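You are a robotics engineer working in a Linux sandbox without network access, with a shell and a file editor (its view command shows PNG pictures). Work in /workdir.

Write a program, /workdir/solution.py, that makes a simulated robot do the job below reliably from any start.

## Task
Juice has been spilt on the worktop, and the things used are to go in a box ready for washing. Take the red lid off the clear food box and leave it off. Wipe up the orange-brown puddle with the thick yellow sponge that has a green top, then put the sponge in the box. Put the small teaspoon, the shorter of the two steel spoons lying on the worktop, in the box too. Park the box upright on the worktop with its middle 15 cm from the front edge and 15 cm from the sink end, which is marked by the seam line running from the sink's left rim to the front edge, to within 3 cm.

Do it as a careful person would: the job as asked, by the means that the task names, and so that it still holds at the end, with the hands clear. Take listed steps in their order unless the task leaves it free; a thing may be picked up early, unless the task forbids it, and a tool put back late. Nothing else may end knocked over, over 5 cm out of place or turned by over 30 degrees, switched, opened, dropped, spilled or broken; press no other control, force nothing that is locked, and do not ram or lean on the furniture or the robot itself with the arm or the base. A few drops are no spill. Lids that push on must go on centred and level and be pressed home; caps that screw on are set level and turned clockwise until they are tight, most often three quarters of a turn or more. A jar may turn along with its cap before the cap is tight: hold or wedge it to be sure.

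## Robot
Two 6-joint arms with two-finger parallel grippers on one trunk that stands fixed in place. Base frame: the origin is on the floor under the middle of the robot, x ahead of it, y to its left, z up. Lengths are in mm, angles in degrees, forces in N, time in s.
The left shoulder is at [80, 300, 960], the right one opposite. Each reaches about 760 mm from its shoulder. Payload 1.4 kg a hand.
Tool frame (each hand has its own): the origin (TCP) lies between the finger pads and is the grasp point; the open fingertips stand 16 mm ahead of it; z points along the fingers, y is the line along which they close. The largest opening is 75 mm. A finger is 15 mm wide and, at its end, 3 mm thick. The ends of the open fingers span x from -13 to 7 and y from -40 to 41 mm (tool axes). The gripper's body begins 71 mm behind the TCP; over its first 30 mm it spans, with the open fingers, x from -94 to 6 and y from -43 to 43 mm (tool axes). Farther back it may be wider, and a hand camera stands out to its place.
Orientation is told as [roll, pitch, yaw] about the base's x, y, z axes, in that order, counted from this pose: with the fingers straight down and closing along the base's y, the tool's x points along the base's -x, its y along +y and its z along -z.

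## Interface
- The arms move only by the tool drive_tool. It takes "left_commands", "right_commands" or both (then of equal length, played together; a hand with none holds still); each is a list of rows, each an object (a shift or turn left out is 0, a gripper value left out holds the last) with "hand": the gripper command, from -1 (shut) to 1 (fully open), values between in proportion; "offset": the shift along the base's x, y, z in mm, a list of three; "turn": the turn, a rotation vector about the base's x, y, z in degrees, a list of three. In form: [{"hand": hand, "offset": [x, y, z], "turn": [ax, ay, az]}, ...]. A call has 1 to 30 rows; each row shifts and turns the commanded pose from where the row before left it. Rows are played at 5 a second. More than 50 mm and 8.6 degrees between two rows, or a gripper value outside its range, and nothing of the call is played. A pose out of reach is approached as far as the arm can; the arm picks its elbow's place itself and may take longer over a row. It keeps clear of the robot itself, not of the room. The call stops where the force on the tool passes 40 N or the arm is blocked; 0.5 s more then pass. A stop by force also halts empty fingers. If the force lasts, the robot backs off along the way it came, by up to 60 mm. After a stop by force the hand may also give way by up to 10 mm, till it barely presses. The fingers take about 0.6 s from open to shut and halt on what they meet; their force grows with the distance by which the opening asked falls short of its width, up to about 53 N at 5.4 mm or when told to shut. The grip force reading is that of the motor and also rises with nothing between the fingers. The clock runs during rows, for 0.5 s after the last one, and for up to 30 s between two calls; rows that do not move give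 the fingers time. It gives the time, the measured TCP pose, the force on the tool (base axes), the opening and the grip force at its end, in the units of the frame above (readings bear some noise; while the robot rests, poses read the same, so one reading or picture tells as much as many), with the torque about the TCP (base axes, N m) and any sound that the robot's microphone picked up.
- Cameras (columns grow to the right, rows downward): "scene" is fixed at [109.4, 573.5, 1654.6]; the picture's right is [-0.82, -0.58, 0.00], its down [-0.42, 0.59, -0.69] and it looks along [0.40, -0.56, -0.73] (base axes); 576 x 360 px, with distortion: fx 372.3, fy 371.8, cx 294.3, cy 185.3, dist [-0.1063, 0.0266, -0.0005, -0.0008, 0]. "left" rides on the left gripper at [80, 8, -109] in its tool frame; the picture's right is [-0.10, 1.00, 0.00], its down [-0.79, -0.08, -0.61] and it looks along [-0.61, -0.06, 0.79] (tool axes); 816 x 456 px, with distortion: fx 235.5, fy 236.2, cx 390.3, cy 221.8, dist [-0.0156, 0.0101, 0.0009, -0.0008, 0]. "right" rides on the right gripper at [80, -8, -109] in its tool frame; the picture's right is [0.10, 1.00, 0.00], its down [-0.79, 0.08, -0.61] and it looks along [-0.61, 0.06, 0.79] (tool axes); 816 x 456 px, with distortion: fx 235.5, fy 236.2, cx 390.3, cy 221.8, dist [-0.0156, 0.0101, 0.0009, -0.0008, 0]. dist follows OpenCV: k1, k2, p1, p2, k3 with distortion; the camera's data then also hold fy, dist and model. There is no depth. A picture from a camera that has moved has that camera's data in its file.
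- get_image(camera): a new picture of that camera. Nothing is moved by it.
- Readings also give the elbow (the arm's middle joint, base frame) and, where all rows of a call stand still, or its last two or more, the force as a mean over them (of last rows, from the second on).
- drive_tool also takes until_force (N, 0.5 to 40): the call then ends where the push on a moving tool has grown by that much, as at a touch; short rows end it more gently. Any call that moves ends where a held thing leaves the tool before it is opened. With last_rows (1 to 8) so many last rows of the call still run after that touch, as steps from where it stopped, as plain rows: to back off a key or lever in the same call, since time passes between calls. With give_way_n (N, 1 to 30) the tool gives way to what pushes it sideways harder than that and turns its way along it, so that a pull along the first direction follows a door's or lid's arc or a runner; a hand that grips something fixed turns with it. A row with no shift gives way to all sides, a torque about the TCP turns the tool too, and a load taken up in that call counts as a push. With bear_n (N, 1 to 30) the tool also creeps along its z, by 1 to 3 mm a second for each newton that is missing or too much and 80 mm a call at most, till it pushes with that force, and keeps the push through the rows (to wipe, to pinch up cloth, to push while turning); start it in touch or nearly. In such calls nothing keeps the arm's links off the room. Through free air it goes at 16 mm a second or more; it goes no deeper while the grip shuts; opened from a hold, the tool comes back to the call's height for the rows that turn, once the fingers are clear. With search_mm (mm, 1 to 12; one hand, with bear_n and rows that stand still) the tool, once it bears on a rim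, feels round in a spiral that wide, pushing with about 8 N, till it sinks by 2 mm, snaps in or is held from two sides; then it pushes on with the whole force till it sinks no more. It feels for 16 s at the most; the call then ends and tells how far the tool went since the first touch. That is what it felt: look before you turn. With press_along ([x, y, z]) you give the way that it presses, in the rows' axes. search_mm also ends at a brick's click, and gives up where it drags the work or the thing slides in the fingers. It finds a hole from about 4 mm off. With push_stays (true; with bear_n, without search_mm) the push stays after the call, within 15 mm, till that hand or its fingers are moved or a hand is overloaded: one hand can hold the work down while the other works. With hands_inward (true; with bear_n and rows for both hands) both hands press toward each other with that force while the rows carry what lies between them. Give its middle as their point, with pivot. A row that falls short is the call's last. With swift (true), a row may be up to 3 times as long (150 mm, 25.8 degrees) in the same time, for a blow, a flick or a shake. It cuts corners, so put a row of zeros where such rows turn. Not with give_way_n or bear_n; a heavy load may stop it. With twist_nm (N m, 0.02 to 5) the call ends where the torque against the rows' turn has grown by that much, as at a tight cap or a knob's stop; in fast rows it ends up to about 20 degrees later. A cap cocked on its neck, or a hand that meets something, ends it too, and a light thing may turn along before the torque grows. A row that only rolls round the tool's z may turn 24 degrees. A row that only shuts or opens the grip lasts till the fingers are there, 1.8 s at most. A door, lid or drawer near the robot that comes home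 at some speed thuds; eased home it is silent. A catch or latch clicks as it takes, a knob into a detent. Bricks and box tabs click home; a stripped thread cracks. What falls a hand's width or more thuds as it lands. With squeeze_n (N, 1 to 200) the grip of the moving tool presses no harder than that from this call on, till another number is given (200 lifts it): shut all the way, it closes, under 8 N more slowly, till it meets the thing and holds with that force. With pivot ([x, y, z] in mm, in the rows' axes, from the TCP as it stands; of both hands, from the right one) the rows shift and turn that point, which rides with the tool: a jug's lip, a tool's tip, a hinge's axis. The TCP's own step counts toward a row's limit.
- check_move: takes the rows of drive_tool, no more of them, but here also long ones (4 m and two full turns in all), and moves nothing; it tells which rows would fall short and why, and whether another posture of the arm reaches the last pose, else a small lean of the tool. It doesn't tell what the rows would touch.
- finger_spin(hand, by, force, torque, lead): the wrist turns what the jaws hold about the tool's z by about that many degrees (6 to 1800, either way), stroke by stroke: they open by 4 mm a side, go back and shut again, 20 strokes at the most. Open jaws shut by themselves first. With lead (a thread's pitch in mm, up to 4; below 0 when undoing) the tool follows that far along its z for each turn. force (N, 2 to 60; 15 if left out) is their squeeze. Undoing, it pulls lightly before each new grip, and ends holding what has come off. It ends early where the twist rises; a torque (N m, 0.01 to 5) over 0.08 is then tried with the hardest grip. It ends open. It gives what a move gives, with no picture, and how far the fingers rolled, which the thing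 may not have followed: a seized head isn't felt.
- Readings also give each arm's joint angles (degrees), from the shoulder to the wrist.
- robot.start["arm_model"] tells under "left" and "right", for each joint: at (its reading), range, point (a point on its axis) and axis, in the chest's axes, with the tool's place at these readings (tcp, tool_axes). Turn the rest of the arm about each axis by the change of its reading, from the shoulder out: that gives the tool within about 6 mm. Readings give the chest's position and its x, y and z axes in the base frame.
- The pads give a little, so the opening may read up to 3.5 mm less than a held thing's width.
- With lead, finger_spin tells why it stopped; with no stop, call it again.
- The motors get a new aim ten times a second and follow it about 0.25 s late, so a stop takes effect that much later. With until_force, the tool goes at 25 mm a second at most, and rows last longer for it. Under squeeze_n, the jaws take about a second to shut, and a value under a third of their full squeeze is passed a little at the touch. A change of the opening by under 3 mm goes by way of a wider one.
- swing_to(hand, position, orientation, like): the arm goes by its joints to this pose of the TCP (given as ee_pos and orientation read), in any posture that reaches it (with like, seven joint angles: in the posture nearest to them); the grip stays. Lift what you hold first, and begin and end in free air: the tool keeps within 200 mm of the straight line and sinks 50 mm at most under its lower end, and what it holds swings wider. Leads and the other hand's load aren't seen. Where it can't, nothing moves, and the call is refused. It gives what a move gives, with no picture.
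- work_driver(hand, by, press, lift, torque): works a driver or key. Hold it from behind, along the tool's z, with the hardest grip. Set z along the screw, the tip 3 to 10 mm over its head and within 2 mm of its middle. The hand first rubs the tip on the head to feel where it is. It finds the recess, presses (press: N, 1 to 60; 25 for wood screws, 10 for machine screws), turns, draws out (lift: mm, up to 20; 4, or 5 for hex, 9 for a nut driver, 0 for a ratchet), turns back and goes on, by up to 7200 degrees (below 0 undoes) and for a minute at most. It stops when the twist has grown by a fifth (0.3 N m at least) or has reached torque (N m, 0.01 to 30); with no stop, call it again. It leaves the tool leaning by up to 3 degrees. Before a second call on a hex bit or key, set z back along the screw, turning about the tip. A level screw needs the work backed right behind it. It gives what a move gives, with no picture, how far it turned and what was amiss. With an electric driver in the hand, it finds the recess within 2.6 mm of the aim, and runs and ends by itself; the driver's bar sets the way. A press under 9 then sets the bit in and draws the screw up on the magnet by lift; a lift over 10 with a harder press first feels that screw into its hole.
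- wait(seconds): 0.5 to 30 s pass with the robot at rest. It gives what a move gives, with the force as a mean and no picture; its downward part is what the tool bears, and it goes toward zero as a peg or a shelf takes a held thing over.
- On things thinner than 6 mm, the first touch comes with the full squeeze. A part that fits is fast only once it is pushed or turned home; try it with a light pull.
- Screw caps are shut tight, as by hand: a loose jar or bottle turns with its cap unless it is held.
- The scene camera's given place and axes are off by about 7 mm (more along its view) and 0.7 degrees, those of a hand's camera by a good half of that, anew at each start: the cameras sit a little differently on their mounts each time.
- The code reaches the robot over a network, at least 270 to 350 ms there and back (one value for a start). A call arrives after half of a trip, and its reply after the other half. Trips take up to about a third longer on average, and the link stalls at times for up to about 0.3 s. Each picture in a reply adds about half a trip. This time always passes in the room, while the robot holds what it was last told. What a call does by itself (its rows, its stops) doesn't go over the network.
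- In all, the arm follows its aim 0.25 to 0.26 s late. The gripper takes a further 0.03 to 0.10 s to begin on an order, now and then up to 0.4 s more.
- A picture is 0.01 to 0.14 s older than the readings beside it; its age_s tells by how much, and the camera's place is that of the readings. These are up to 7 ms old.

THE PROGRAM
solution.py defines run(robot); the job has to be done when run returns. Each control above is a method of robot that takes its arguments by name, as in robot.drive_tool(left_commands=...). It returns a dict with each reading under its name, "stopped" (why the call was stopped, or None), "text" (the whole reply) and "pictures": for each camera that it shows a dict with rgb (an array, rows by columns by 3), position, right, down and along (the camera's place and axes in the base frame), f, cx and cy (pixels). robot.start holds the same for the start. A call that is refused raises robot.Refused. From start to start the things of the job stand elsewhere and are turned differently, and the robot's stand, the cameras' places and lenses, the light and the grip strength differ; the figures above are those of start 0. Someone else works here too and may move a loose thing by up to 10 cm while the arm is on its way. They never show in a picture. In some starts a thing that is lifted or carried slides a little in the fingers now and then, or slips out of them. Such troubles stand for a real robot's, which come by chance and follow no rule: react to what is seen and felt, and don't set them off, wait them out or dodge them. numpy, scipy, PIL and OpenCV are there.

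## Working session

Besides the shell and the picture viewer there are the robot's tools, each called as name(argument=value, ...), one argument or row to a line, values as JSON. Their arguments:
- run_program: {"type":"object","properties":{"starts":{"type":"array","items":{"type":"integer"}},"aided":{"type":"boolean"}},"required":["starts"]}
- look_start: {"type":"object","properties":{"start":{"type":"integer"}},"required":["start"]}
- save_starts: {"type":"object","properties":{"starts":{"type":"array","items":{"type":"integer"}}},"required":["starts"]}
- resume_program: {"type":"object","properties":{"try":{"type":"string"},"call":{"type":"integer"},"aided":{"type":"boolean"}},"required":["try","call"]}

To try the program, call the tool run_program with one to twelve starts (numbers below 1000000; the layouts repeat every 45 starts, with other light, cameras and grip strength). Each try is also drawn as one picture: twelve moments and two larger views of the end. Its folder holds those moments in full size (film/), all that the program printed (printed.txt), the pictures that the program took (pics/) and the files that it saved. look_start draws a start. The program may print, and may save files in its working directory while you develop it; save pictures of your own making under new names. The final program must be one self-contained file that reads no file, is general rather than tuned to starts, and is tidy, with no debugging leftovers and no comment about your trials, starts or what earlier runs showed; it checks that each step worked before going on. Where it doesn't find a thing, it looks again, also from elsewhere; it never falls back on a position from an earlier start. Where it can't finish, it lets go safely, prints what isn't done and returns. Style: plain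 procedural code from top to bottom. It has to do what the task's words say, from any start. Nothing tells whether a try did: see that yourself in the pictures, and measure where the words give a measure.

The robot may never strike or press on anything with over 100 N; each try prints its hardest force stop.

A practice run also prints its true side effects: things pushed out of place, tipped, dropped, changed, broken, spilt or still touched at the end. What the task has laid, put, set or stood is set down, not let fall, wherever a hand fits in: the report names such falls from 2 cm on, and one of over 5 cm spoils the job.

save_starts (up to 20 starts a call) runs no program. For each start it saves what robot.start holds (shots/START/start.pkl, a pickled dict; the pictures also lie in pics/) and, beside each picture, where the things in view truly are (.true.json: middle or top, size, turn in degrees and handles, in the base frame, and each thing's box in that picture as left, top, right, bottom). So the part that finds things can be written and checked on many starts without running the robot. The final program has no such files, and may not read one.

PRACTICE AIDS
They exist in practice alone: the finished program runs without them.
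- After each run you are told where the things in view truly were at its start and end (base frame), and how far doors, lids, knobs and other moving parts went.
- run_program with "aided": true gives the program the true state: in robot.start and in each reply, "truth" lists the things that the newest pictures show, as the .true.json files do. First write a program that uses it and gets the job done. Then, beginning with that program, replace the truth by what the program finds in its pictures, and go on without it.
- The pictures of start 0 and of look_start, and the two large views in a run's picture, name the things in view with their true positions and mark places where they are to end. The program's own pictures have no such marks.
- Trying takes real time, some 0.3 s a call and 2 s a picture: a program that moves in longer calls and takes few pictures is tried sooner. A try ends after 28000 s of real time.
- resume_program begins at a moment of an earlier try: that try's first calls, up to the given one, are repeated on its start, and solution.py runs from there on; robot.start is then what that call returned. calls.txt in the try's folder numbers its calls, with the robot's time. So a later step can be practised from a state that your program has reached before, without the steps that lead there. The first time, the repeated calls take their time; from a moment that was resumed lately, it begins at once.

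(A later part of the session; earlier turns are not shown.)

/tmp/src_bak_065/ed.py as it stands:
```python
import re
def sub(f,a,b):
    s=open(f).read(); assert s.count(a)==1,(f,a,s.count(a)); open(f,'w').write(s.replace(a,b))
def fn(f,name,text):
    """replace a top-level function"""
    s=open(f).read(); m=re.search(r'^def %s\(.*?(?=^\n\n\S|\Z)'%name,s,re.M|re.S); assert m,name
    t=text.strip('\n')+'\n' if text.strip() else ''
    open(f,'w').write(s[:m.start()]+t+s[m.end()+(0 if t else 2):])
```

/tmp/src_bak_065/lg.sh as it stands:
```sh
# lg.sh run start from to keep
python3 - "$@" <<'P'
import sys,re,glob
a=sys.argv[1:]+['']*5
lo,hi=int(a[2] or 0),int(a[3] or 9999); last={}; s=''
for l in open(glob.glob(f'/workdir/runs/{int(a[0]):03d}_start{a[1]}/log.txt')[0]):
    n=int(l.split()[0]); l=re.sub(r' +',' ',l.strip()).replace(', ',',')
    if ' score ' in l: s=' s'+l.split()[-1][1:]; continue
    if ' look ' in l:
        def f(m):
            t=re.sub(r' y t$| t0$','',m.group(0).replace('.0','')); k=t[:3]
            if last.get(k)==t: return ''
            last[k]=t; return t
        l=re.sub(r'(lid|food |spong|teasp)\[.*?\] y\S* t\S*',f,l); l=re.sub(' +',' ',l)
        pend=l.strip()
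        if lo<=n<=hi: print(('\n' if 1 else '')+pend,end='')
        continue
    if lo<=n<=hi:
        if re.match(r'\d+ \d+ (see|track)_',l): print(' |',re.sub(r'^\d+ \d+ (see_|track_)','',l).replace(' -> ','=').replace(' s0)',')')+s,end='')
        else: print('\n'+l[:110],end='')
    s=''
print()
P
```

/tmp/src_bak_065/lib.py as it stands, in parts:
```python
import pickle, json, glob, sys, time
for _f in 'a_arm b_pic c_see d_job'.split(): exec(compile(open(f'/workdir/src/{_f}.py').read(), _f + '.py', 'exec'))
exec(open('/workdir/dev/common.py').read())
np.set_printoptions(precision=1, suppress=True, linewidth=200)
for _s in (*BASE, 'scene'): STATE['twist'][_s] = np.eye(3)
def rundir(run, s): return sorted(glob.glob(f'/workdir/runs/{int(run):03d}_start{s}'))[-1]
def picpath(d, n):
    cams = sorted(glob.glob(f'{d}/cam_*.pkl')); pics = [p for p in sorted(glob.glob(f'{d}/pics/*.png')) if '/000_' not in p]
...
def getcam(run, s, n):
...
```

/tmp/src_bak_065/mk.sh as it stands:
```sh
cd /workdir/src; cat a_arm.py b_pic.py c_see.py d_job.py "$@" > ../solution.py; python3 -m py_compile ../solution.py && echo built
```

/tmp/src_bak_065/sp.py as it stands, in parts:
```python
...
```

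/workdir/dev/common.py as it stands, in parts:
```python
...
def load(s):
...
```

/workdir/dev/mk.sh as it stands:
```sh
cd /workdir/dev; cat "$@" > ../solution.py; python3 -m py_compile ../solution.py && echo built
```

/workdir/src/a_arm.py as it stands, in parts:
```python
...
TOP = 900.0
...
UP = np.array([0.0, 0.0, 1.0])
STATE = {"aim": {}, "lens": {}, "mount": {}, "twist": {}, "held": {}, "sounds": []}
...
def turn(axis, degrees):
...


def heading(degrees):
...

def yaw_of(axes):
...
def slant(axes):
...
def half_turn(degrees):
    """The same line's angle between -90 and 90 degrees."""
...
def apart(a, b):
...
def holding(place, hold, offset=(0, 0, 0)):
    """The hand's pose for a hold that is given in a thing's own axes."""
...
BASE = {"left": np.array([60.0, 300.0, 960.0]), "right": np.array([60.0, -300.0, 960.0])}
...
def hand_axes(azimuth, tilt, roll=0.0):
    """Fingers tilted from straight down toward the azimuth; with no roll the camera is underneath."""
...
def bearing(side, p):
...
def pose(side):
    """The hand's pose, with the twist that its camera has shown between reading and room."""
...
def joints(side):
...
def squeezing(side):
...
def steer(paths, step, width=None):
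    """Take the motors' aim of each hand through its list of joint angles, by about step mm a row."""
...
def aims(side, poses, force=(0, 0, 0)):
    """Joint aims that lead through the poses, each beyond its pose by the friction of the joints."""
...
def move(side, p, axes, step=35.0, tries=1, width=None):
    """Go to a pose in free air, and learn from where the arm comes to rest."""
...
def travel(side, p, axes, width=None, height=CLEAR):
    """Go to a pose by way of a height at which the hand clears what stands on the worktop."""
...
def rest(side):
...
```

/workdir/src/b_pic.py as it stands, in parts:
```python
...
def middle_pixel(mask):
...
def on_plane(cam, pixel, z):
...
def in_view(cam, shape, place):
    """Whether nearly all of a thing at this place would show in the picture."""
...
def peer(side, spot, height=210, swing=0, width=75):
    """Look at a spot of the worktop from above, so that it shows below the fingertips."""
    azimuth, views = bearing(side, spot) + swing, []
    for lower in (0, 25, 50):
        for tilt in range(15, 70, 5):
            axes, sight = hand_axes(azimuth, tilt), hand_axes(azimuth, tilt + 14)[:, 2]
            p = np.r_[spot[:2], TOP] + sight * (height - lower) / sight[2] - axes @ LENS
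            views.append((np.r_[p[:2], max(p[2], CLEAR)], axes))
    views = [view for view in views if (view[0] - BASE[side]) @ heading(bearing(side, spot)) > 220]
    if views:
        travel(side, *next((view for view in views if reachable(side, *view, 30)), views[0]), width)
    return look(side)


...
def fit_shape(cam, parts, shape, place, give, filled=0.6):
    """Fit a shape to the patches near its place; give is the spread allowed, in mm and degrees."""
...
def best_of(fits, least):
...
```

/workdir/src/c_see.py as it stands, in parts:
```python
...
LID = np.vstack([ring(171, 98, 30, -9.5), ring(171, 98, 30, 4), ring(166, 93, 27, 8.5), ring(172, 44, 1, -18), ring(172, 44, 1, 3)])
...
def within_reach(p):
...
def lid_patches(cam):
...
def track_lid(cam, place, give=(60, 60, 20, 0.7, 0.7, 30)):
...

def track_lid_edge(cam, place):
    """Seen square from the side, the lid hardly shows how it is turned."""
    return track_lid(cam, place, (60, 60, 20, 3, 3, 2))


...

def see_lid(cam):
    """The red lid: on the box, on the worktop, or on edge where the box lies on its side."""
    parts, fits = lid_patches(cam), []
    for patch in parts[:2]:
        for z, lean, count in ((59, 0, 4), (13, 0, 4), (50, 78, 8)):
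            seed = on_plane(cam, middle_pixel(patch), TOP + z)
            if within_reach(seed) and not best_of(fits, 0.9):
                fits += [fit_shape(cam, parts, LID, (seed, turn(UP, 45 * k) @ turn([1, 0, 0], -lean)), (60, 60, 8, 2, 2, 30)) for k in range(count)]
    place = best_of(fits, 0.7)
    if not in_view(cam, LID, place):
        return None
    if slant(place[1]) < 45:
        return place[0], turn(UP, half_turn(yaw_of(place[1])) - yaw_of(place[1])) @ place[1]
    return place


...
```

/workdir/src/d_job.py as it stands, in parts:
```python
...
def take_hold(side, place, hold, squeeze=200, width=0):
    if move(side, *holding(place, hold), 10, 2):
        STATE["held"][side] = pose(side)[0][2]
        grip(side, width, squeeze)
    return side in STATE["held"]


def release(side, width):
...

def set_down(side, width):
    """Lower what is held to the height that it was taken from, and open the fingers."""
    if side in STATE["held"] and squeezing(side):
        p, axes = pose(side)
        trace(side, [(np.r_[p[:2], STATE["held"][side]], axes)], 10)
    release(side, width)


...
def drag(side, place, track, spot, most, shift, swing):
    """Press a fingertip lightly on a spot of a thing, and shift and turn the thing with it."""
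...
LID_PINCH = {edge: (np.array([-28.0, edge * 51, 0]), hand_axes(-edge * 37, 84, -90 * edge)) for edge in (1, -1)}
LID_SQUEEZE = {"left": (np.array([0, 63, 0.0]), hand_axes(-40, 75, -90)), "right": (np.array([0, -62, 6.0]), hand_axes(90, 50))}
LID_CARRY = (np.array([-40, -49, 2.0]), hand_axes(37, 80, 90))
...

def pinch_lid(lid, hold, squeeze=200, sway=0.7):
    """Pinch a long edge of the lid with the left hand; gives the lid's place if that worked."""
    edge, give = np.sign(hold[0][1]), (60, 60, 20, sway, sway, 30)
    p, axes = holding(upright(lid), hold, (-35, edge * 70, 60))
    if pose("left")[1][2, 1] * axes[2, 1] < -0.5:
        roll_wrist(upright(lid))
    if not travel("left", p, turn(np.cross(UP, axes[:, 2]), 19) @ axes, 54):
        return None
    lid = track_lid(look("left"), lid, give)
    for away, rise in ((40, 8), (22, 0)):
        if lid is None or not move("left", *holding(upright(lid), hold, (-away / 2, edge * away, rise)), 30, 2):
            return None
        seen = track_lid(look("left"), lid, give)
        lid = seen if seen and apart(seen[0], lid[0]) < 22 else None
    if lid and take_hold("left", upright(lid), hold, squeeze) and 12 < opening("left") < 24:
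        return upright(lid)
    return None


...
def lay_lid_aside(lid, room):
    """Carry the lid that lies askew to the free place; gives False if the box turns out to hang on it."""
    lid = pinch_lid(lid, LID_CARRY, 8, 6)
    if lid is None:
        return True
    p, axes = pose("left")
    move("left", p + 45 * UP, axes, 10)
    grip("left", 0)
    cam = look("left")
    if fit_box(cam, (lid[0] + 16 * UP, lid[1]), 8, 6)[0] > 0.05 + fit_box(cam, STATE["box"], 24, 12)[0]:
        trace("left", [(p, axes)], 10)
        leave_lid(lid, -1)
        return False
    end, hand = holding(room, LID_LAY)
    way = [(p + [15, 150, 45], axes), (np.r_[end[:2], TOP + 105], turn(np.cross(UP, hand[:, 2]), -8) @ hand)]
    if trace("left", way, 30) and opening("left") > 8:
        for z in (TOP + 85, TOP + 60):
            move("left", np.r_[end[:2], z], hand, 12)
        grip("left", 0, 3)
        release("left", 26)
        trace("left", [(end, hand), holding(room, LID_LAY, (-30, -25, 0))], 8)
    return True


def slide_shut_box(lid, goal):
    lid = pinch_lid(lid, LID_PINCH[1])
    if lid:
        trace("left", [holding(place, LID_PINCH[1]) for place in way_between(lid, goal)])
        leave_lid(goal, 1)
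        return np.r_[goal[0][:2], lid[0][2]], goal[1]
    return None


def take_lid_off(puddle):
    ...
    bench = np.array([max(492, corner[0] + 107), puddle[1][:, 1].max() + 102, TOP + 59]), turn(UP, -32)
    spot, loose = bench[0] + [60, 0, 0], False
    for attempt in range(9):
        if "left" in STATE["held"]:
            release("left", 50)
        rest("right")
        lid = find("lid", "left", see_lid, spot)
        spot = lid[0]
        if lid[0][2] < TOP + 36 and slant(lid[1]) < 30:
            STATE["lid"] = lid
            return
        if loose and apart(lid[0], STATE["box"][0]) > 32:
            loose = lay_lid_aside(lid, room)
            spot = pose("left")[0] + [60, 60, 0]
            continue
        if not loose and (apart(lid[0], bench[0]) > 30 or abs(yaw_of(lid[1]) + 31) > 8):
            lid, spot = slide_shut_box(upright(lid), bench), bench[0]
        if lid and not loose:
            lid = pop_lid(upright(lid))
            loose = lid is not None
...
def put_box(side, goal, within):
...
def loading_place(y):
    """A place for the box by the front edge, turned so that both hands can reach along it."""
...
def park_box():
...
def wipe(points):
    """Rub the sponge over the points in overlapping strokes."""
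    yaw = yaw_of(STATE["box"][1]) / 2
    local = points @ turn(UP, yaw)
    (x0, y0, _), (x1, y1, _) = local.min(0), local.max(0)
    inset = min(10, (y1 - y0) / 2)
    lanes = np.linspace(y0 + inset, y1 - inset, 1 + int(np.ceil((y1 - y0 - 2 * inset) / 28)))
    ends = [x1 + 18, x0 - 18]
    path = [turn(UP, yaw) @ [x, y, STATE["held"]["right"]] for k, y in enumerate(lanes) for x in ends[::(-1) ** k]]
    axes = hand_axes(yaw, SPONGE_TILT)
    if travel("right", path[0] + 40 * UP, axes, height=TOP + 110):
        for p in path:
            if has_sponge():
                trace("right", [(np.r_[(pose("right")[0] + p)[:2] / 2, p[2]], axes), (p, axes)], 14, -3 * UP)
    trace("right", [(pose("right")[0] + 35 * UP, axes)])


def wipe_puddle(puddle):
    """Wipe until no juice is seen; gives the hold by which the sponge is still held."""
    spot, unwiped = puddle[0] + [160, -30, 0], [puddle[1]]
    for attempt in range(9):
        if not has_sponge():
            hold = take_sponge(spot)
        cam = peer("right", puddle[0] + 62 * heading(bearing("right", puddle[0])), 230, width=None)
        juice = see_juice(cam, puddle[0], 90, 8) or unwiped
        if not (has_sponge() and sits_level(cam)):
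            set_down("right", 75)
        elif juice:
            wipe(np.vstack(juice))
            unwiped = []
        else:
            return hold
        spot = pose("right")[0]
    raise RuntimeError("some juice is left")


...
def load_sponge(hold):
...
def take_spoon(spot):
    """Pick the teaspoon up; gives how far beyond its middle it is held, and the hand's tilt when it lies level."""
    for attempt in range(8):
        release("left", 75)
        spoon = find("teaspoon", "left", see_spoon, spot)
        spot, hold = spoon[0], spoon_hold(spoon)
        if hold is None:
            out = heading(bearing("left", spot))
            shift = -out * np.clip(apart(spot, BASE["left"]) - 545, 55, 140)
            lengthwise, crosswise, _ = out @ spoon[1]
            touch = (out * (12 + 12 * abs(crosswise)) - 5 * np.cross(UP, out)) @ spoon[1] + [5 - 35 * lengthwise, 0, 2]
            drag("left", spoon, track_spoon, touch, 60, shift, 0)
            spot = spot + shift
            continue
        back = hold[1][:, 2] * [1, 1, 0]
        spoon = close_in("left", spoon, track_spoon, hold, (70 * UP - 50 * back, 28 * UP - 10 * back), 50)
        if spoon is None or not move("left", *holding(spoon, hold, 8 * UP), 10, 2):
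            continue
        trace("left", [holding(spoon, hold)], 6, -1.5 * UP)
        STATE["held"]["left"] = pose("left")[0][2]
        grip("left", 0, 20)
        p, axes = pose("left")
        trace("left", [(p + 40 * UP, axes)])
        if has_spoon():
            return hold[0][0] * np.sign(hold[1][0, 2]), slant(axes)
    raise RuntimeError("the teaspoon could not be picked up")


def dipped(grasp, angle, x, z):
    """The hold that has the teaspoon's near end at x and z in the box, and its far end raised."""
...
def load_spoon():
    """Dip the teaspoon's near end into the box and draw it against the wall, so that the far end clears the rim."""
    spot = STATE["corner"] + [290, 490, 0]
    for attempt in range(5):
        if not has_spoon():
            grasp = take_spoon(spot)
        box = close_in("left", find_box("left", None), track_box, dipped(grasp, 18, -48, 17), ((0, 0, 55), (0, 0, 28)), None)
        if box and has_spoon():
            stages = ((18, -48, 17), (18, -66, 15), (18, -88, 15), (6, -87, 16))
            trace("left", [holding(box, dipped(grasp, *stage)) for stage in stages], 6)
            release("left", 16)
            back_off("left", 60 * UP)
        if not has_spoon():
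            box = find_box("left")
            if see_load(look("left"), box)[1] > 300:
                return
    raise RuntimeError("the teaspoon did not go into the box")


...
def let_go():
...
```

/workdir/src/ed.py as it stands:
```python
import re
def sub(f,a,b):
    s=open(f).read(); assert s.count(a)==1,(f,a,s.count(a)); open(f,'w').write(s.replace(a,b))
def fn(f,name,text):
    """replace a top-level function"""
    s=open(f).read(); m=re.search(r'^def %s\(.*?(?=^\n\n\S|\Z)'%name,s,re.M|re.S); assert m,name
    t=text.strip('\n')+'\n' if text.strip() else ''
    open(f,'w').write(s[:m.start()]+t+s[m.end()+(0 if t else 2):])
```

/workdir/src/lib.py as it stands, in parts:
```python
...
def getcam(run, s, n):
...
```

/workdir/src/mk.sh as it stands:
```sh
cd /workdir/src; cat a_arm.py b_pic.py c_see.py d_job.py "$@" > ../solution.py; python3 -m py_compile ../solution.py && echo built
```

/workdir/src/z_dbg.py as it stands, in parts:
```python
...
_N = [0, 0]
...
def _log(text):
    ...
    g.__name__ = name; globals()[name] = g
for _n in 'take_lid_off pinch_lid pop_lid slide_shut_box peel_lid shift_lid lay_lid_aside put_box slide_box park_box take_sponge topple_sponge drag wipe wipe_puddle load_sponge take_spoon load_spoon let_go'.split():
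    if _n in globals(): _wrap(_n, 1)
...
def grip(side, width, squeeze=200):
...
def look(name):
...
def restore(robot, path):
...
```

View /workdir/v/b.png

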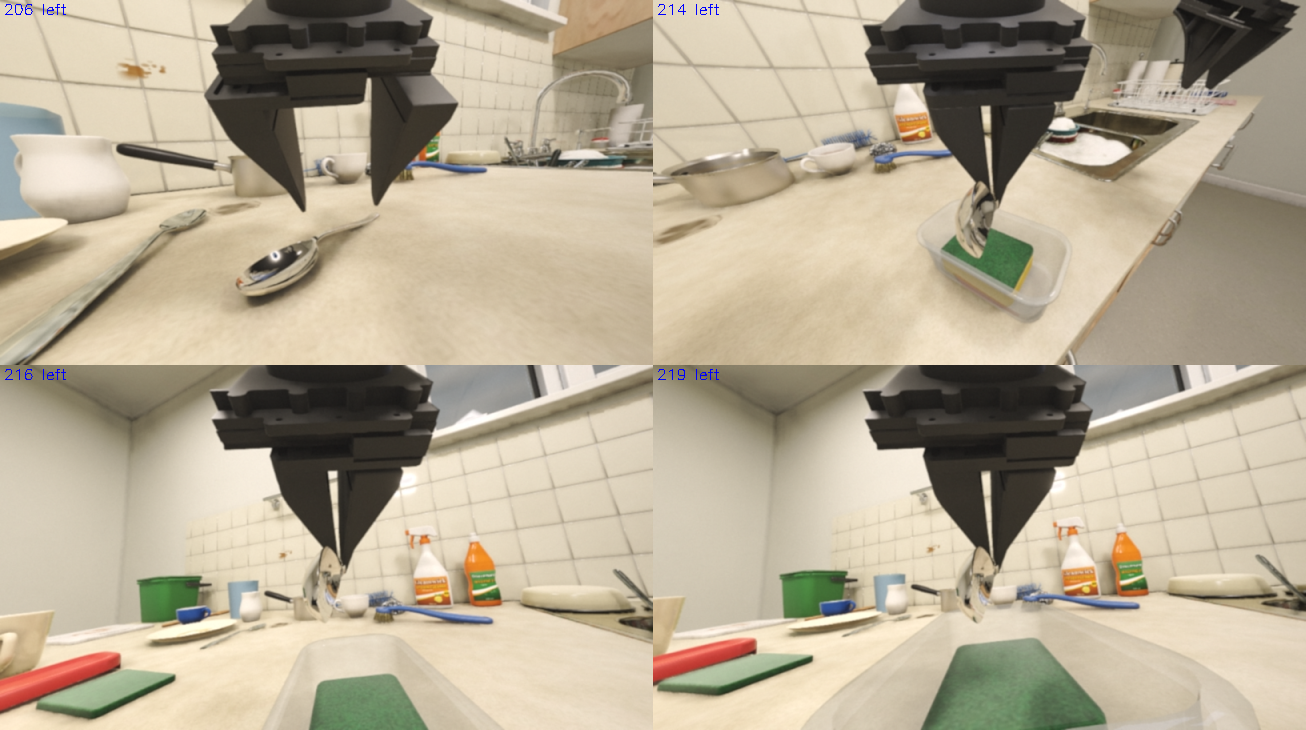

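View /workdir/v/a.png

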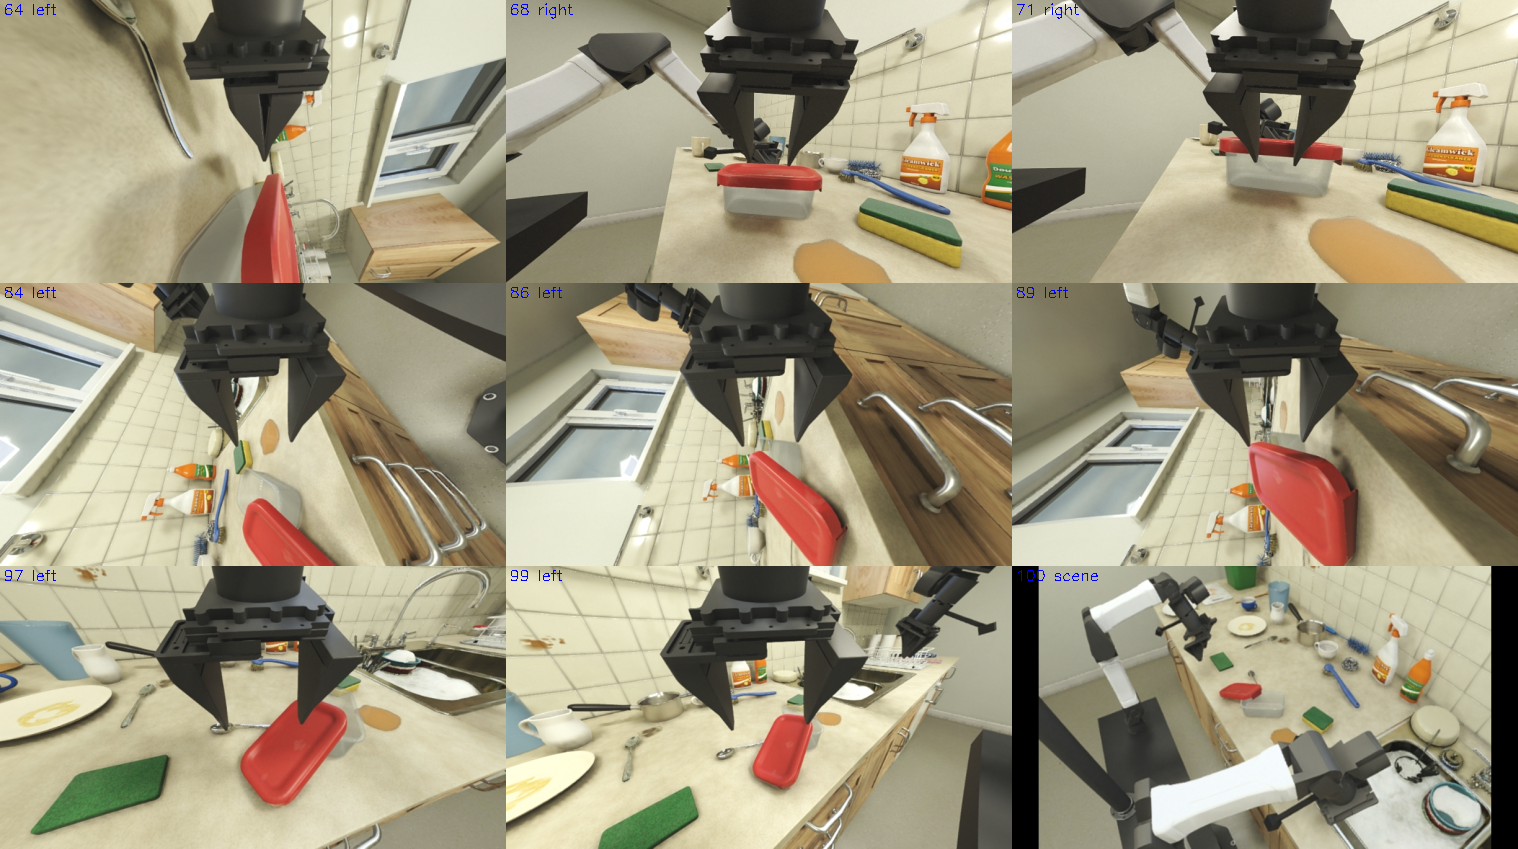

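```bash
cd /workdir/src; cat > t39.py <<'E'
exec(open('sp.py').read())
for r in (55,64,65,66,67):
  for d in sorted(glob.glob(f'/workdir/runs/{r:03d}_start*')):
    s=int(d.split('start')[-1]); L=open(d+'/log.txt').read().split('\n')
    for i,l in enumerate(L):
        if 'shift_lid -> (' in l:
            n=int(l.split()[0]); nx=next(x for x in L[i:] if ' look ' in x); pv=next(x for x in L[i::-1] if ' look ' in x)
            T=pickle.load(open(d+'/cam_%03d.pkl'%int(nx.split()[0]),'rb'))['truth']; T0=pickle.load(open(d+'/cam_%03d.pkl'%int(pv.split()[0]),'rb'))['truth']
            if 'food box' not in T: T['food box']=T0['food box']
            J={}
            for x in open(d+'/joints.txt'):
                m=re.match(r'(\d+) (\w+) rows (\d+).* p (\[.*?\]) F',x); J[int(m[1]),m[2]]=(int(m[3]),np.array(eval(m[4])))
            k=[k for k in range(n-8,n) if (k,'left') in J and (k,'right') in J]
            A=turn(UP,T['food box']['yaw']); off=(np.array(T['lid']['centre'])-T['food box']['centre'])@A
            sep=[((J[j,'left'][1]-J[j,'right'][1])@A).round().astype(int).tolist() for j in k]
            mv=[((J[k[1],h][1]-J[k[0],h][1])@A).round().astype(int).tolist() for h in BASE]
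            print(r,s,'off',off.round().astype(int).tolist(),'dyaw',int(T['lid']['yaw']-T['food box']['yaw']),'t',T['lid'].get('tilt'),'sep',sep[0],sep[1][1],'moves',mv)
E
python3 t39.py
```

```text
Traceback (most recent call last):
  File "/workdir/src/t39.py", line 11, in <module>
    for x in open(d+'/joints.txt'):
             ~~~~^^^^^^^^^^^^^^^^^
FileNotFoundError: [Errno 2] No such file or directory: '/workdir/runs/055_start17/joints.txt'
```

```bash
cd /workdir/src; sed -i 's/(55,64,65,66,67)/map(int,sys.argv[1:])/' t39.py; python3 t39.py 64 65 66 67
```

```text
64 18 off [-57, -3, 34] dyaw 1 t 11 sep [16, 123, -17] 125 moves [[-54, -3, 9], [-56, -5, 3]]
64 21 off [-54, -1, 32] dyaw 1 t 7 sep [15, 134, -23] 134 moves [[-54, -3, 8], [-56, -3, 6]]
65 26 off [-53, -7, 35] dyaw 3 t 11 sep [16, 117, -24] 114 moves [[-57, -4, 17], [-51, -1, 5]]
65 32 off [-56, 1, 32] dyaw 0 t 7 sep [13, 129, -1] 130 moves [[-51, -3, 10], [-55, -4, 4]]
65 33 off [-55, -3, 35] dyaw 2 t 10 sep [0, 115, 7] 115 moves [[-56, -3, 16], [-49, -2, 7]]
65 34 off [-58, 0, 32] dyaw 0 t 7 sep [-6, 118, 18] 121 moves [[-55, 0, 9], [-55, -3, 4]]
65 36 off [-50, -6, 35] dyaw 4 t 11 sep [26, 110, -33] 107 moves [[-56, -4, 22], [-46, -1, 5]]
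65 37 off [-57, 0, 32] dyaw 1 t 7 sep [4, 130, -9] 129 moves [[-54, -5, 10], [-57, -5, 1]]
65 38 off [-54, -5, 34] dyaw -1 t 11 sep [-1, 124, -3] 126 moves [[-54, -4, 11], [-56, -6, 2]]
65 39 off [-57, -2, 34] dyaw 1 t 11 sep [7, 122, -18] 121 moves [[-55, -2, 17], [-54, -1, 4]]
65 40 off [-56, 0, 32] dyaw 0 t 7 sep [-2, 128, 3] 129 moves [[-54, -3, 11], [-55, -3, 5]]
65 42 off [-59, -1, 32] dyaw 1 t 7 sep [0, 128, -1] 127 moves [[-55, -4, 9], [-55, -4, 1]]
65 43 off [-58, -1, 32] dyaw 1 t 7 sep [-7, 125, 6] 126 moves [[-55, -3, 11], [-57, -5, 4]]
65 44 off [-52, -7, 35] dyaw 6 t 11 sep [9, 120, -19] 116 moves [[-57, -2, 18], [-45, 1, 9]]
66 26 off [-56, -3, 34] dyaw 3 t 11 sep [18, 118, -22] 117 moves [[-54, -3, 13], [-56, -2, 3]]
66 38 off [-55, -2, 35] dyaw -1 t 10 sep [0, 125, 0] 126 moves [[-55, -3, 8], [-55, -4, 1]]
66 44 off [-52, -6, 35] dyaw 5 t 11 sep [18, 118, -19] 117 moves [[-57, 2, 19], [-47, 3, 8]]
67 100 off [-54, -6, 35] dyaw 2 t 11 sep [13, 125, -15] 123 moves [[-56, -3, 17], [-52, -2, 6]]
67 101 off [-56, 0, 32] dyaw 0 t 7 sep [14, 131, -12] 131 moves [[-54, -2, 8], [-55, -2, 3]]
67 102 off [-59, -1, 32] dyaw 1 t 7 sep [0, 123, -9] 123 moves [[-54, 1, 11], [-58, 1, 9]]
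67 90 off [-56, -2, 35] dyaw 2 t 11 sep [-8, 120, 8] 119 moves [[-55, -4, 19], [-50, -2, 7]]
67 91 off [-56, -7, 34] dyaw 6 t 11 sep [11, 119, -19] 116 moves [[-58, -5, 19], [-51, -3, 3]]
67 92 off [-55, -4, 35] dyaw 4 t 11 sep [6, 118, -8] 117 moves [[-55, -4, 14], [-53, -4, 8]]
67 94 off [-98, 43, 15] dyaw -20 t 26 sep [4, 122, -11] 85 moves [[-57, -19, 14], [-53, 18, 24]]
67 95 off [-59, -1, 34] dyaw 1 t 11 sep [-5, 118, 13] 118 moves [[-55, -5, 15], [-53, -4, 2]]
67 96 off [-56, 0, 32] dyaw 0 t 7 sep [5, 125, -4] 126 moves [[-53, -4, 10], [-56, -5, 5]]
67 97 off [-53, -5, 35] dyaw 4 t 11 sep [3, 121, -17] 119 moves [[-56, -3, 12], [-50, 0, 8]]
67 98 off [-54, -1, 35] dyaw 2 t 10 sep [8, 114, -16] 114 moves [[-55, -4, 19], [-51, -3, 4]]
67 99 off [-53, -4, 35] dyaw 3 t 11 sep [8, 120, -10] 119 moves [[-56, -2, 18], [-51, -2, 6]]
```

```bash
cd /workdir/src; ls ../runs/067_start94/st_*; cat > /tmp/exp.py <<'E'

def run(robot):
    a = restore(robot, '/workdir/runs/067_start94/st_057_shift_lid.pkl'); _N[0] = 73
    STATE['twist']['left'] = np.eye(3)
    import pickle
    for s, n in (('left', 64), ('right', 71)):
        m = pickle.load(open('/workdir/runs/067_start94/cam_%03d.pkl' % n, 'rb'))
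    STATE['aim'] = {s: joints(s) for s in BASE}
    look('left'); look('right'); look('scene')
    lid = np.array([498, 98, 967.]), turn(UP, -34)
    poses = {'left': holding((np.array([497, 91, 967.]), lid[1]), LID_SQUEEZE['left']), 'right': holding(lid, LID_SQUEEZE['right'])}
    along, across = lid[1].T[:2]
    inward = {"left": -across, "right": across}
    for shift in (2 * UP, 15 * UP, 32 * UP, 32 * UP - 28 * along, 32 * UP - 55 * along):
        steer({side: aims(side, [(p + shift, axes)], 5 * inward[side]) for side, (p, axes) in poses.items()}, 8)
        look('left'); look('right')
E
ls ../runs/067_start94/st_*shift*; sed -i "s/st_057_shift_lid/$(basename $(ls ../runs/067_start94/st_*shift_lid.pkl) .pkl)/" /tmp/exp.py; sh mk.sh z_dbg.py /tmp/exp.py
```

```text
../runs/067_start94/st_006_take_lid_off.pkl
../runs/067_start94/st_011_pinch_lid.pkl
../runs/067_start94/st_011_slide_shut_box.pkl
../runs/067_start94/st_025_pinch_lid.pkl
../runs/067_start94/st_025_pop_lid.pkl
../runs/067_start94/st_038_peel_lid.pkl
../runs/067_start94/st_056_shift_lid.pkl
../runs/067_start94/st_080_lay_lid_aside.pkl
../runs/067_start94/st_080_pinch_lid.pkl
../runs/067_start94/st_117_let_go.pkl
../runs/067_start94/st_056_shift_lid.pkl
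built
```

resume_program(
  try="067_start94",
  call=73,
  aided=true,
)

```text
start 94: the program ran to its end; ended at 135 s after 20 calls; force stops 0; side effects: food box/cap is still touched; sponge was laid on the spill, not wiped over it; picture: runs/068_start94/film.png
truly, at the start (base frame, mm): food box middle [570.0, 100.0, 930.0], turned 0.0 degrees; sponge middle [632.0, -53.0, 916.0]; teaspoon middle [545.0, 252.0, 907.0], turned 81.0 degrees; worktop top [710.0, 570.0, 900.0], turned -90.0 degrees; scouring pad middle [480.0, 450.0, 905.0]; top kitchen drawer middle [572.0, 135.0, 777.0], slid to 0.0 (shut 0.0, open 475.0); lid middle [570.0, 100.0, 959.0], turned 0.0 degrees; second kitchen drawer middle [572.0, 135.0, 634.0], slid to 0.0 (shut 0.0, open 475.0)
truly, at the end (base frame, mm): food box middle [498.0, 95.0, 930.0], turned -35.0 degrees; sponge middle [632.0, -53.0, 916.0]; teaspoon middle [545.0, 252.0, 907.0], turned 81.0 degrees; worktop top [710.0, 570.0, 900.0], turned -90.0 degrees; lid middle [483.0, 113.0, 986.0], turned -31.0 degrees; top kitchen drawer middle [572.0, 135.0, 777.0], slid to 0.0 (shut 0.0, open 475.0); scouring pad middle [480.0, 450.0, 905.0]; dish brush middle [825.0, 50.0, 920.0], turned 82.0 degrees; second kitchen drawer middle [572.0, 135.0, 634.0], slid to 0.0 (shut 0.0, open 475.0); plain spoon middle [706.0, 492.0, 905.0], turned -2.0 degrees; teacup middle [900.0, 250.0, 931.0], turned 110.0 degrees
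truly, parts that move: top kitchen drawer slides from 0 (shut) to 475 (open) mm: 0 at the start, 0 to 0 on the way, 0 at the end; second kitchen drawer slides from 0 (shut) to 475 (open) mm: 0 at the start, 0 to 0 on the way, 0 at the end
```

```bash
cd /workdir/src; sh lg.sh 68 94 | cut -c1-150; python3 sh.py 68 94 74,75,81,82,84,85,87,88,90,91 4 1.0 230 120 590 340
```

```text
74 116 look left [534,148,964] lid[496,95,963] y-34 t3 food [496,94,930] y-34 spong[632,-53,916] teasp[545,252,907] y81
75 116 look right [460,44,975]
76 116 look scene
78 120 look left [532,144,974] lid[496,94,969] y-35 t7 food [498,95,930] y-35
79 120 look right [462,45,973]
81 123 look left [534,143,984] lid[497,93,980] y-35 t7
82 123 look right [462,44,983]
84 126 look left [533,142,1008] lid[496,93,1000] y-35 t11
85 126 look right [461,45,1001]
87 129 look left [500,146,1008] lid[484,111,987] y-30 t42
90 131 swinging 3
90 131 look right [445,76,1019]
92 134 look left [478,161,1006] lid[483,113,986] y-31 t37
93 134 look right [423,89,1018]
8
```

View /workdir/v/a.png

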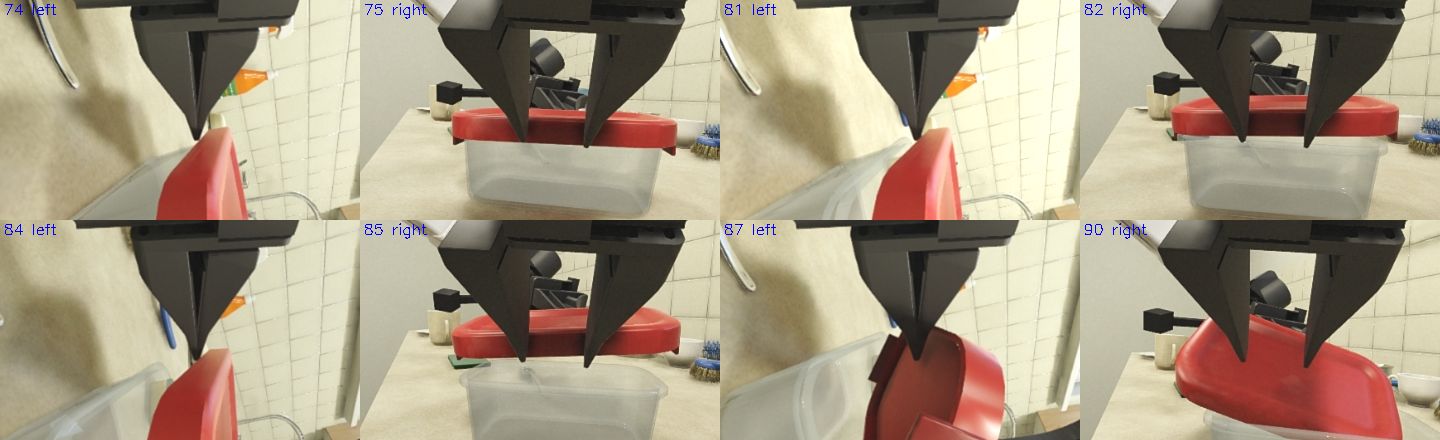

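```bash
cd /workdir/src; python3 sh.py 67 90 171-182 3 0.62; sh lg.sh 67 90 169 183 | cut -c1-150; grep -h -A1 "score" ../runs/06[567]_start*/log.txt | grep -B1 track_box | grep score | awk '{print $4}' | sort -n | uniq -c | tr '\n' ' ' | cut -c1-500
```

```text
6

169 282 look right [472,-131,1092] spong[477,-124,1078] | juice=[]
169 282 sits_level -> True
169 282 wipe_puddle -> ([-8,0,10] y180 s42)
169 282 > load_sponge(([-8,0,10] y180 s42))
171 284 look right [394,-16,1065] spong[395,-5,1050] | box=None s.17
173 288 look right [264,-2,1125] spong[267,9,1113] | box=None s.14
175 292 look right [404,-119,1104] spong[403,-111,1088] | box=None s.11
177 296 look right [340,15,1042] spong[338,26,1025] | box=([485,52,930] y19) s.26
179 300 look right [443,38,1025] spong[447,49,1013] | box=([490,52,926] y18) s.35
181 302 look right [468,44,995] spong[472,54,983] | box=([491,52,926] y18) s.31
183 307 grip right 43.0 -> 43.7 f4.7 at [485,50,947]
      1 0.08       2 0.12       3 0.14       1 0.15       1 0.16       3 0.17       8 0.18       7 0.19       7 0.20      14 0.21      10 0.22      10 0.23      10 0.24      14 0.25       5 0.26       4 0.27       5 0.28       5 0.29       3 0.30       3 0.31       5 0.32       8 0.33       9 0.34       5 0.35       5 0.36       5 0.37       3 0.38       1 0.39       3 0.40       1 0.41       4 0.43       1 0.44       2 0.45       6 0.46       8 0.47       7 0.48      19 0.49      10 0.50      1
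```

View /workdir/v/a.png

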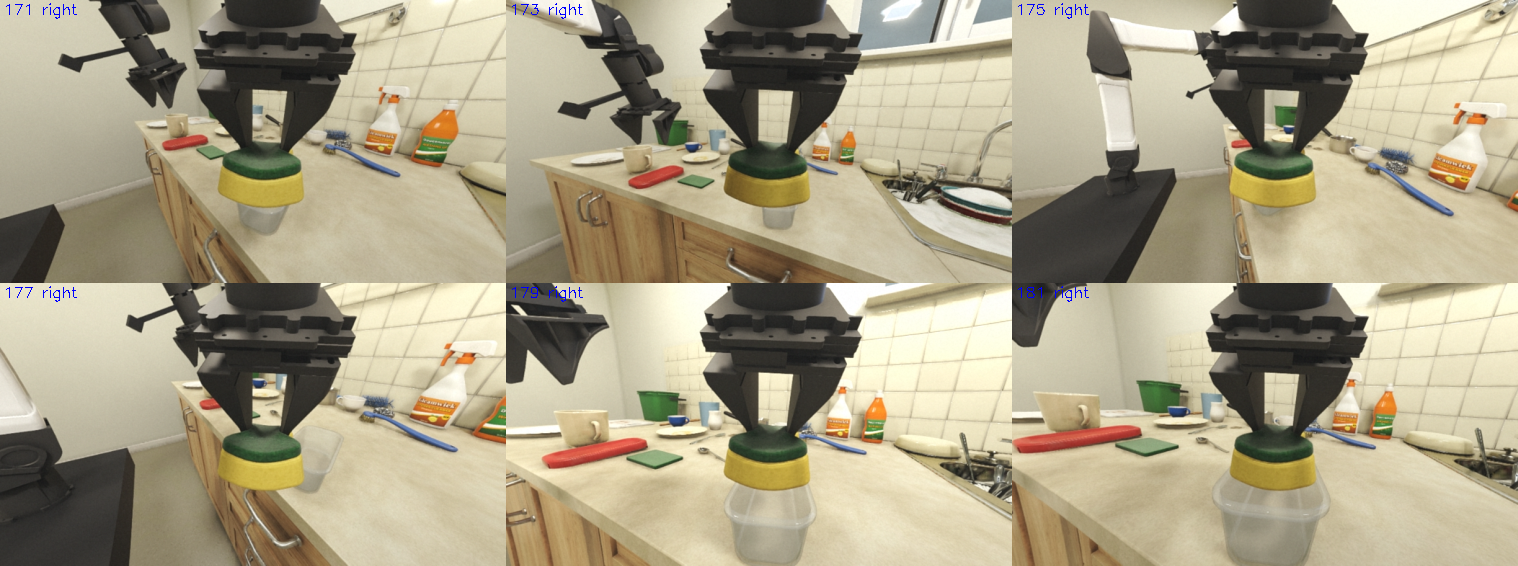

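```bash
cd /workdir/src; python3 - <<'E'
from ed import *
sub('b_pic.py','''"""Look at a spot of the worktop from above, so that it shows below the fingertips."""''','''"""Look at a spot of the worktop from above, so that it shows below the fingertips or, with no width, below what they hold."""''')
sub('b_pic.py','hand_axes(azimuth, tilt + 14)[:, 2]','hand_axes(azimuth, tilt + (14 if width else 5))[:, 2]')
sub('d_job.py','puddle[0] + 62 * heading(bearing("right", puddle[0])), 230','puddle[0], 230')
sub('d_job.py','''dipped(grasp, 18, -48, 17), ((0, 0, 55), (0, 0, 28)), None)''','''dipped(grasp, 18, -48, 17), ((-75, 0, 60), (-60, 0, 35)), None)''')
sub('d_job.py','''stages = ((18, -48, 17), (18, -66, 15), (18, -88, 15), (6, -87, 16))''','''move("left", *holding(box, dipped(grasp, 18, -48, 45)), 20, 2)
            stages = ((18, -48, 17), (18, -66, 15), (18, -88, 15), (6, -87, 16))''')
sub('d_job.py','''STATE["held"][side] = pose(side)[0][2]''','''STATE["held"][side] = pose(side)''')
sub('d_job.py','''        STATE["held"]["left"] = pose("left")[0][2]
        grip("left", 0, 20)
        p, axes = pose("left")
''','''        p, axes = STATE["held"]["left"] = pose("left")
        grip("left", 0, 20)
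''')
sub('d_job.py','[x, y, STATE["held"]["right"]]','[x, y, STATE["held"]["right"][0][2]]')
fn('d_job.py','set_down','''
def put_back(side, width):
    """Set what the hand holds down where it was taken from, and open the fingers."""
    if side in STATE["held"] and squeezing(side):
        p, axes = STATE["held"][side]
        if apart(pose(side)[0], p) > 30:
            travel(side, p + 40 * UP, axes)
        move(side, p, axes, 10)
    release(side, width)
''')
s=open('d_job.py').read().replace('set_down(','put_back('); open('d_job.py','w').write(s)
sub('d_job.py','''"left": (np.array([0, 63, 0.0]), hand_axes(-40, 75, -90)), "right": (np.array([0, -62, 6.0])''','''"left": (np.array([0, 63, 3.5]), hand_axes(-40, 75, -90)), "right": (np.array([0, -62, 8.5])''')
fn('c_see.py','see_lid','''
def see_lid(cam):
    """The red lid: on the box, on the worktop, or leaning."""
    parts, fits = lid_patches(cam), []
    for patch in parts[:2]:
        for z, lean, sway, count in ((59, 0, 2, 4), (13, 0, 2, 4), (42, 28, 15, 8)):
            seed = on_plane(cam, middle_pixel(patch), TOP + z)
            if within_reach(seed) and not best_of(fits, 0.85):
                places = [(seed, turn(UP, 45 * k) @ turn([0, 1, 0], lean)) for k in range(count)]
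                fits += [fit_shape(cam, parts, LID, place, (60, 60, 8, sway, sway, 30)) for place in places]
    place = best_of(fits, 0.7)
    if not in_view(cam, LID, place):
        return None
    return place[0], turn(UP, half_turn(yaw_of(place[1])) - yaw_of(place[1])) @ place[1] if slant(place[1]) < 15 else place[1]
''')
open('z_dbg.py','a').write('''
_steer = steer
def steer(paths, step, width=None):
    r = _steer(paths, step, width)
    if len(paths) == 2 and not STATE.get('dbgsq'):
        keep = dict(STATE['twist']); look('left'); look('right'); STATE['twist'].update(keep); STATE['dbgsq'] = 1; _log('SQUEEZED')
    return r
''')
E
cat > t40.py <<'E'
exec(open('sp.py').read())
for item in sys.argv[1].split(','):
    r,s,n=map(int,item.split(':')); cam=getcam(r,s,n); t=time.time(); f=see_lid(cam); T=cam['truth'].get('lid')
    print(item,T and (T['centre'],T['yaw'],T.get('tilt')),f and (f[0].round(),round(yaw_of(f[1])),round(slant(f[1])),f[1][:,2].round(1)),'%.1fs'%(time.time()-t))
E
python3 t40.py 67:94:97,67:94:99,67:94:100,67:94:103,67:94:105,67:94:107,67:94:9,67:91:9,67:91:107,67:92:9
```

```text
67:94:97 ([453.0, 196.0, 944.0], -65.0, 25) None 1.2s
67:94:99 ([453.0, 196.0, 944.0], -65.0, 25) None 1.0s
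67:94:100 ([453.0, 196.0, 944.0], -65.0, 25) (array([444., 187., 942.]), 115, 24, array([-0.1,  0.4,  0.9])) 1.1s
67:94:103 ([453.0, 196.0, 944.0], -65.0, 25) (array([456., 196., 944.]), 114, 25, array([-0. ,  0.4,  0.9])) 0.9s
67:94:105 ([453.0, 196.0, 944.0], -65.0, 25) None 0.9s
67:94:107 ([453.0, 196.0, 944.0], -65.0, 25) None 1.1sTraceback (most recent call last):
  File "/workdir/src/t40.py", line 3, in <module>
    r,s,n=map(int,item.split(':')); cam=getcam(r,s,n); t=time.time(); f=see_lid(cam); T=cam['truth'].get('lid')
                                        ~~~~~~^^^^^^^
  File "<string>", line 13, in getcam
FileNotFoundError: [Errno 2] No such file or directory: '/workdir/runs/067_start94/cam_009.pkl'
```

```bash
cd /workdir/src; python3 - <<'E'
from ed import *
sub('c_see.py','''    if not in_view(cam, LID, place):
        return None
    return place[0], turn(UP, half_turn(yaw_of(place[1])) - yaw_of(place[1])) @ place[1] if slant(place[1]) < 15 else place[1]
''','''    if not in_view(cam, LID, place):
        return None
    return place if place[1][0, 0] > 0 else (place[0], place[1] * [-1, -1, 1])
''')
sub('d_job.py','''        if lid[0][2] < TOP + 36 and slant(lid[1]) < 30:
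            STATE["lid"] = lid
            return
''','''        if lid[0][2] < TOP + 36 or slant(lid[1]) > 17:
            STATE["lid"] = lid
            if slant(lid[1]) < 17 and lid[0][1] > bench[0][1] + 150:
                return
            spot = draw_lid_aside(lid, np.array([corner[0] + 95, bench[0][1] + 185, TOP]))
            continue
''')
sub('d_job.py','''def slide_shut_box(''','''def draw_lid_aside(lid, goal):
    """Drag a lid that has slid off the box out of the way of the work."""
    shift = (goal - lid[0]) * [1, 1, 0]
    swing = np.clip(-yaw_of(lid[1]), -30, 30)
    drag("left", lid, track_loose_lid, 25 * shift @ lid[1] / np.linalg.norm(shift) + [0, 0, 3], 60, shift, swing)
    return goal


def slide_shut_box(''')
sub('c_see.py','''def track_lid_edge(''','''def track_loose_lid(cam, place):
    return track_lid(cam, place, (60, 60, 20, 6, 6, 30))


def track_lid_edge(''')
sub('d_job.py','def pinch_lid(lid, hold, squeeze=200, sway=0.7):','def pinch_lid(lid, hold, squeeze=200, track=track_lid):')
sub('d_job.py','edge, give = np.sign(hold[0][1]), (60, 60, 20, sway, sway, 30)','edge = np.sign(hold[0][1])')
sub('d_job.py','lid = track_lid(look("left"), lid, give)','lid = track(look("left"), lid)')
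sub('d_job.py','seen = track_lid(look("left"), lid, give)','seen = track(look("left"), lid)')
sub('d_job.py','lid = seen if seen and apart(seen[0], lid[0]) < 22 else None','lid = seen if seen and apart(seen[0], lid[0]) < 22 and slant(seen[1]) < 17 else None')
sub('d_job.py','pinch_lid(lid, LID_CARRY, 8, 6)','pinch_lid(lid, LID_CARRY, 8, track_loose_lid)')
E
sed -i 's/f=see_lid(cam);/_b=best_of; best_of=lambda f,l:(S.append(max([x[0] for x in f],default=0)),_b(f,l))[1]; S=[]; f=see_lid(cam); best_of=_b; print(round(S[-1],2),end=" ");/' t40.py; python3 t40.py 67:94:97,67:94:99,67:94:100,67:94:103,67:94:105,67:94:107,67:94:111,67:94:113,67:94:115,67:94:117,67:94:11; grep -h "track_lid -> " -A0 ../runs/06[4-7]_start*/log.txt | grep -oE " s[0-9]+\)" | sort | uniq -c | tr '\n' ' '
```

```text
1.0 67:94:97 ([453.0, 196.0, 944.0], -65.0, 25) None 1.8s
1.0 67:94:99 ([453.0, 196.0, 944.0], -65.0, 25) None 1.1s
1.0 67:94:100 ([453.0, 196.0, 944.0], -65.0, 25) (array([444., 187., 942.]), -65, 24, array([-0.1,  0.4,  0.9])) 1.0s
1.0 67:94:103 ([453.0, 196.0, 944.0], -65.0, 25) (array([456., 196., 944.]), -66, 25, array([-0. ,  0.4,  0.9])) 0.9s
1.0 67:94:105 ([453.0, 196.0, 944.0], -65.0, 25) None 1.0s
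1.0 67:94:107 ([453.0, 196.0, 944.0], -65.0, 25) None 1.2s
0.97 67:94:111 ([453.0, 196.0, 944.0], -65.0, 25) (array([454., 195., 946.]), -66, 22, array([-0. ,  0.4,  0.9])) 1.1s
1.0 67:94:113 ([453.0, 196.0, 944.0], -65.0, 25) None 2.2s
1.0 67:94:115 ([453.0, 196.0, 944.0], -65.0, 25) (array([456., 195., 943.]), -65, 24, array([-0. ,  0.4,  0.9])) 1.4s
1.0 67:94:117 ([453.0, 196.0, 944.0], -65.0, 25) None 1.4s
0.99 67:94:11 ([570.0, 100.0, 959.0], 0.0, 0) (array([571.,  99., 960.]), 0, 0, array([0., 0., 1.])) 0.1s
    214  s0)      52  s1)       9  s10)      28  s11)      10  s2)       2  s25)      11  s3)       3  s4)       5  s6)      26  s7)       1  s8)      16  s9) 
```

```bash
cd /workdir/src; cat > /tmp/exp.py <<'E'

def run(robot):
    puddle = restore(robot, '/workdir/runs/067_start94/st_006_take_lid_off.pkl')[0]
    restore(robot, '/workdir/runs/067_start94/st_080_pinch_lid.pkl'); _N[0] = 93
    STATE['aim'] = {s: joints(s) for s in BASE}; STATE['dbgsq'] = 1
    take_lid_off(puddle)
    put_box("left", loading_place(puddle[1][:, 1].max() + 110), 20)
    rest("left")
    load_sponge(wipe_puddle(puddle))
    rest("right")
    load_spoon()
    park_box()
    let_go()
E
sed -i "s/'take_lid_off pinch_lid/'take_lid_off draw_lid_aside pinch_lid/" z_dbg.py; sh mk.sh z_dbg.py /tmp/exp.py
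```

```text
built
```

resume_program(
  try="067_start94",
  call=93,
  aided=true,
)

```text
start 94: the program crashed; ended at 369 s after 113 calls; force stops 0; side effects: sponge was laid on the spill, not wiped over it; picture: runs/069_start94/film.png
truly, at the start (base frame, mm): food box middle [570.0, 100.0, 930.0], turned 0.0 degrees; sponge middle [632.0, -53.0, 916.0]; teaspoon middle [545.0, 252.0, 907.0], turned 81.0 degrees; worktop top [710.0, 570.0, 900.0], turned -90.0 degrees; scouring pad middle [480.0, 450.0, 905.0]; top kitchen drawer middle [572.0, 135.0, 777.0], slid to 0.0 (shut 0.0, open 475.0); lid middle [570.0, 100.0, 959.0], turned 0.0 degrees; second kitchen drawer middle [572.0, 135.0, 634.0], slid to 0.0 (shut 0.0, open 475.0)
truly, at the end (base frame, mm): food box middle [499.0, 95.0, 930.0], turned -34.0 degrees; sponge middle [632.0, -53.0, 916.0]; teaspoon middle [545.0, 252.0, 907.0], turned 81.0 degrees; worktop top [710.0, 570.0, 900.0], turned -90.0 degrees; lid middle [458.0, 206.0, 942.0], turned -83.0 degrees; scouring pad middle [480.0, 450.0, 905.0]; top kitchen drawer middle [572.0, 135.0, 777.0], slid to 0.0 (shut 0.0, open 475.0); plain spoon middle [706.0, 492.0, 905.0], turned -2.0 degrees; second kitchen drawer middle [572.0, 135.0, 634.0], slid to 0.0 (shut 0.0, open 475.0); mug middle [460.0, 734.0, 954.0], turned -90.0 degrees
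truly, parts that move: top kitchen drawer slides from 0 (shut) to 475 (open) mm: 0 at the start, 0 to 0 on the way, 0 at the end; second kitchen drawer slides from 0 (shut) to 475 (open) mm: 0 at the start, 0 to 0 on the way, 0 at the end
Traceback (most recent call last):
  File "solution.py", line 1440, in run
    take_lid_off(puddle)
    ~~~~~~~~~~~~^^^^^^^^
  File "solution.py", line 1384, in g
    try: r = f(*a, **k)
             ~^^^^^^^^^
  File "solution.py", line 1057, in take_lid_off
    raise RuntimeError("the lid did not come off")
RuntimeError: the lid did not come off
```

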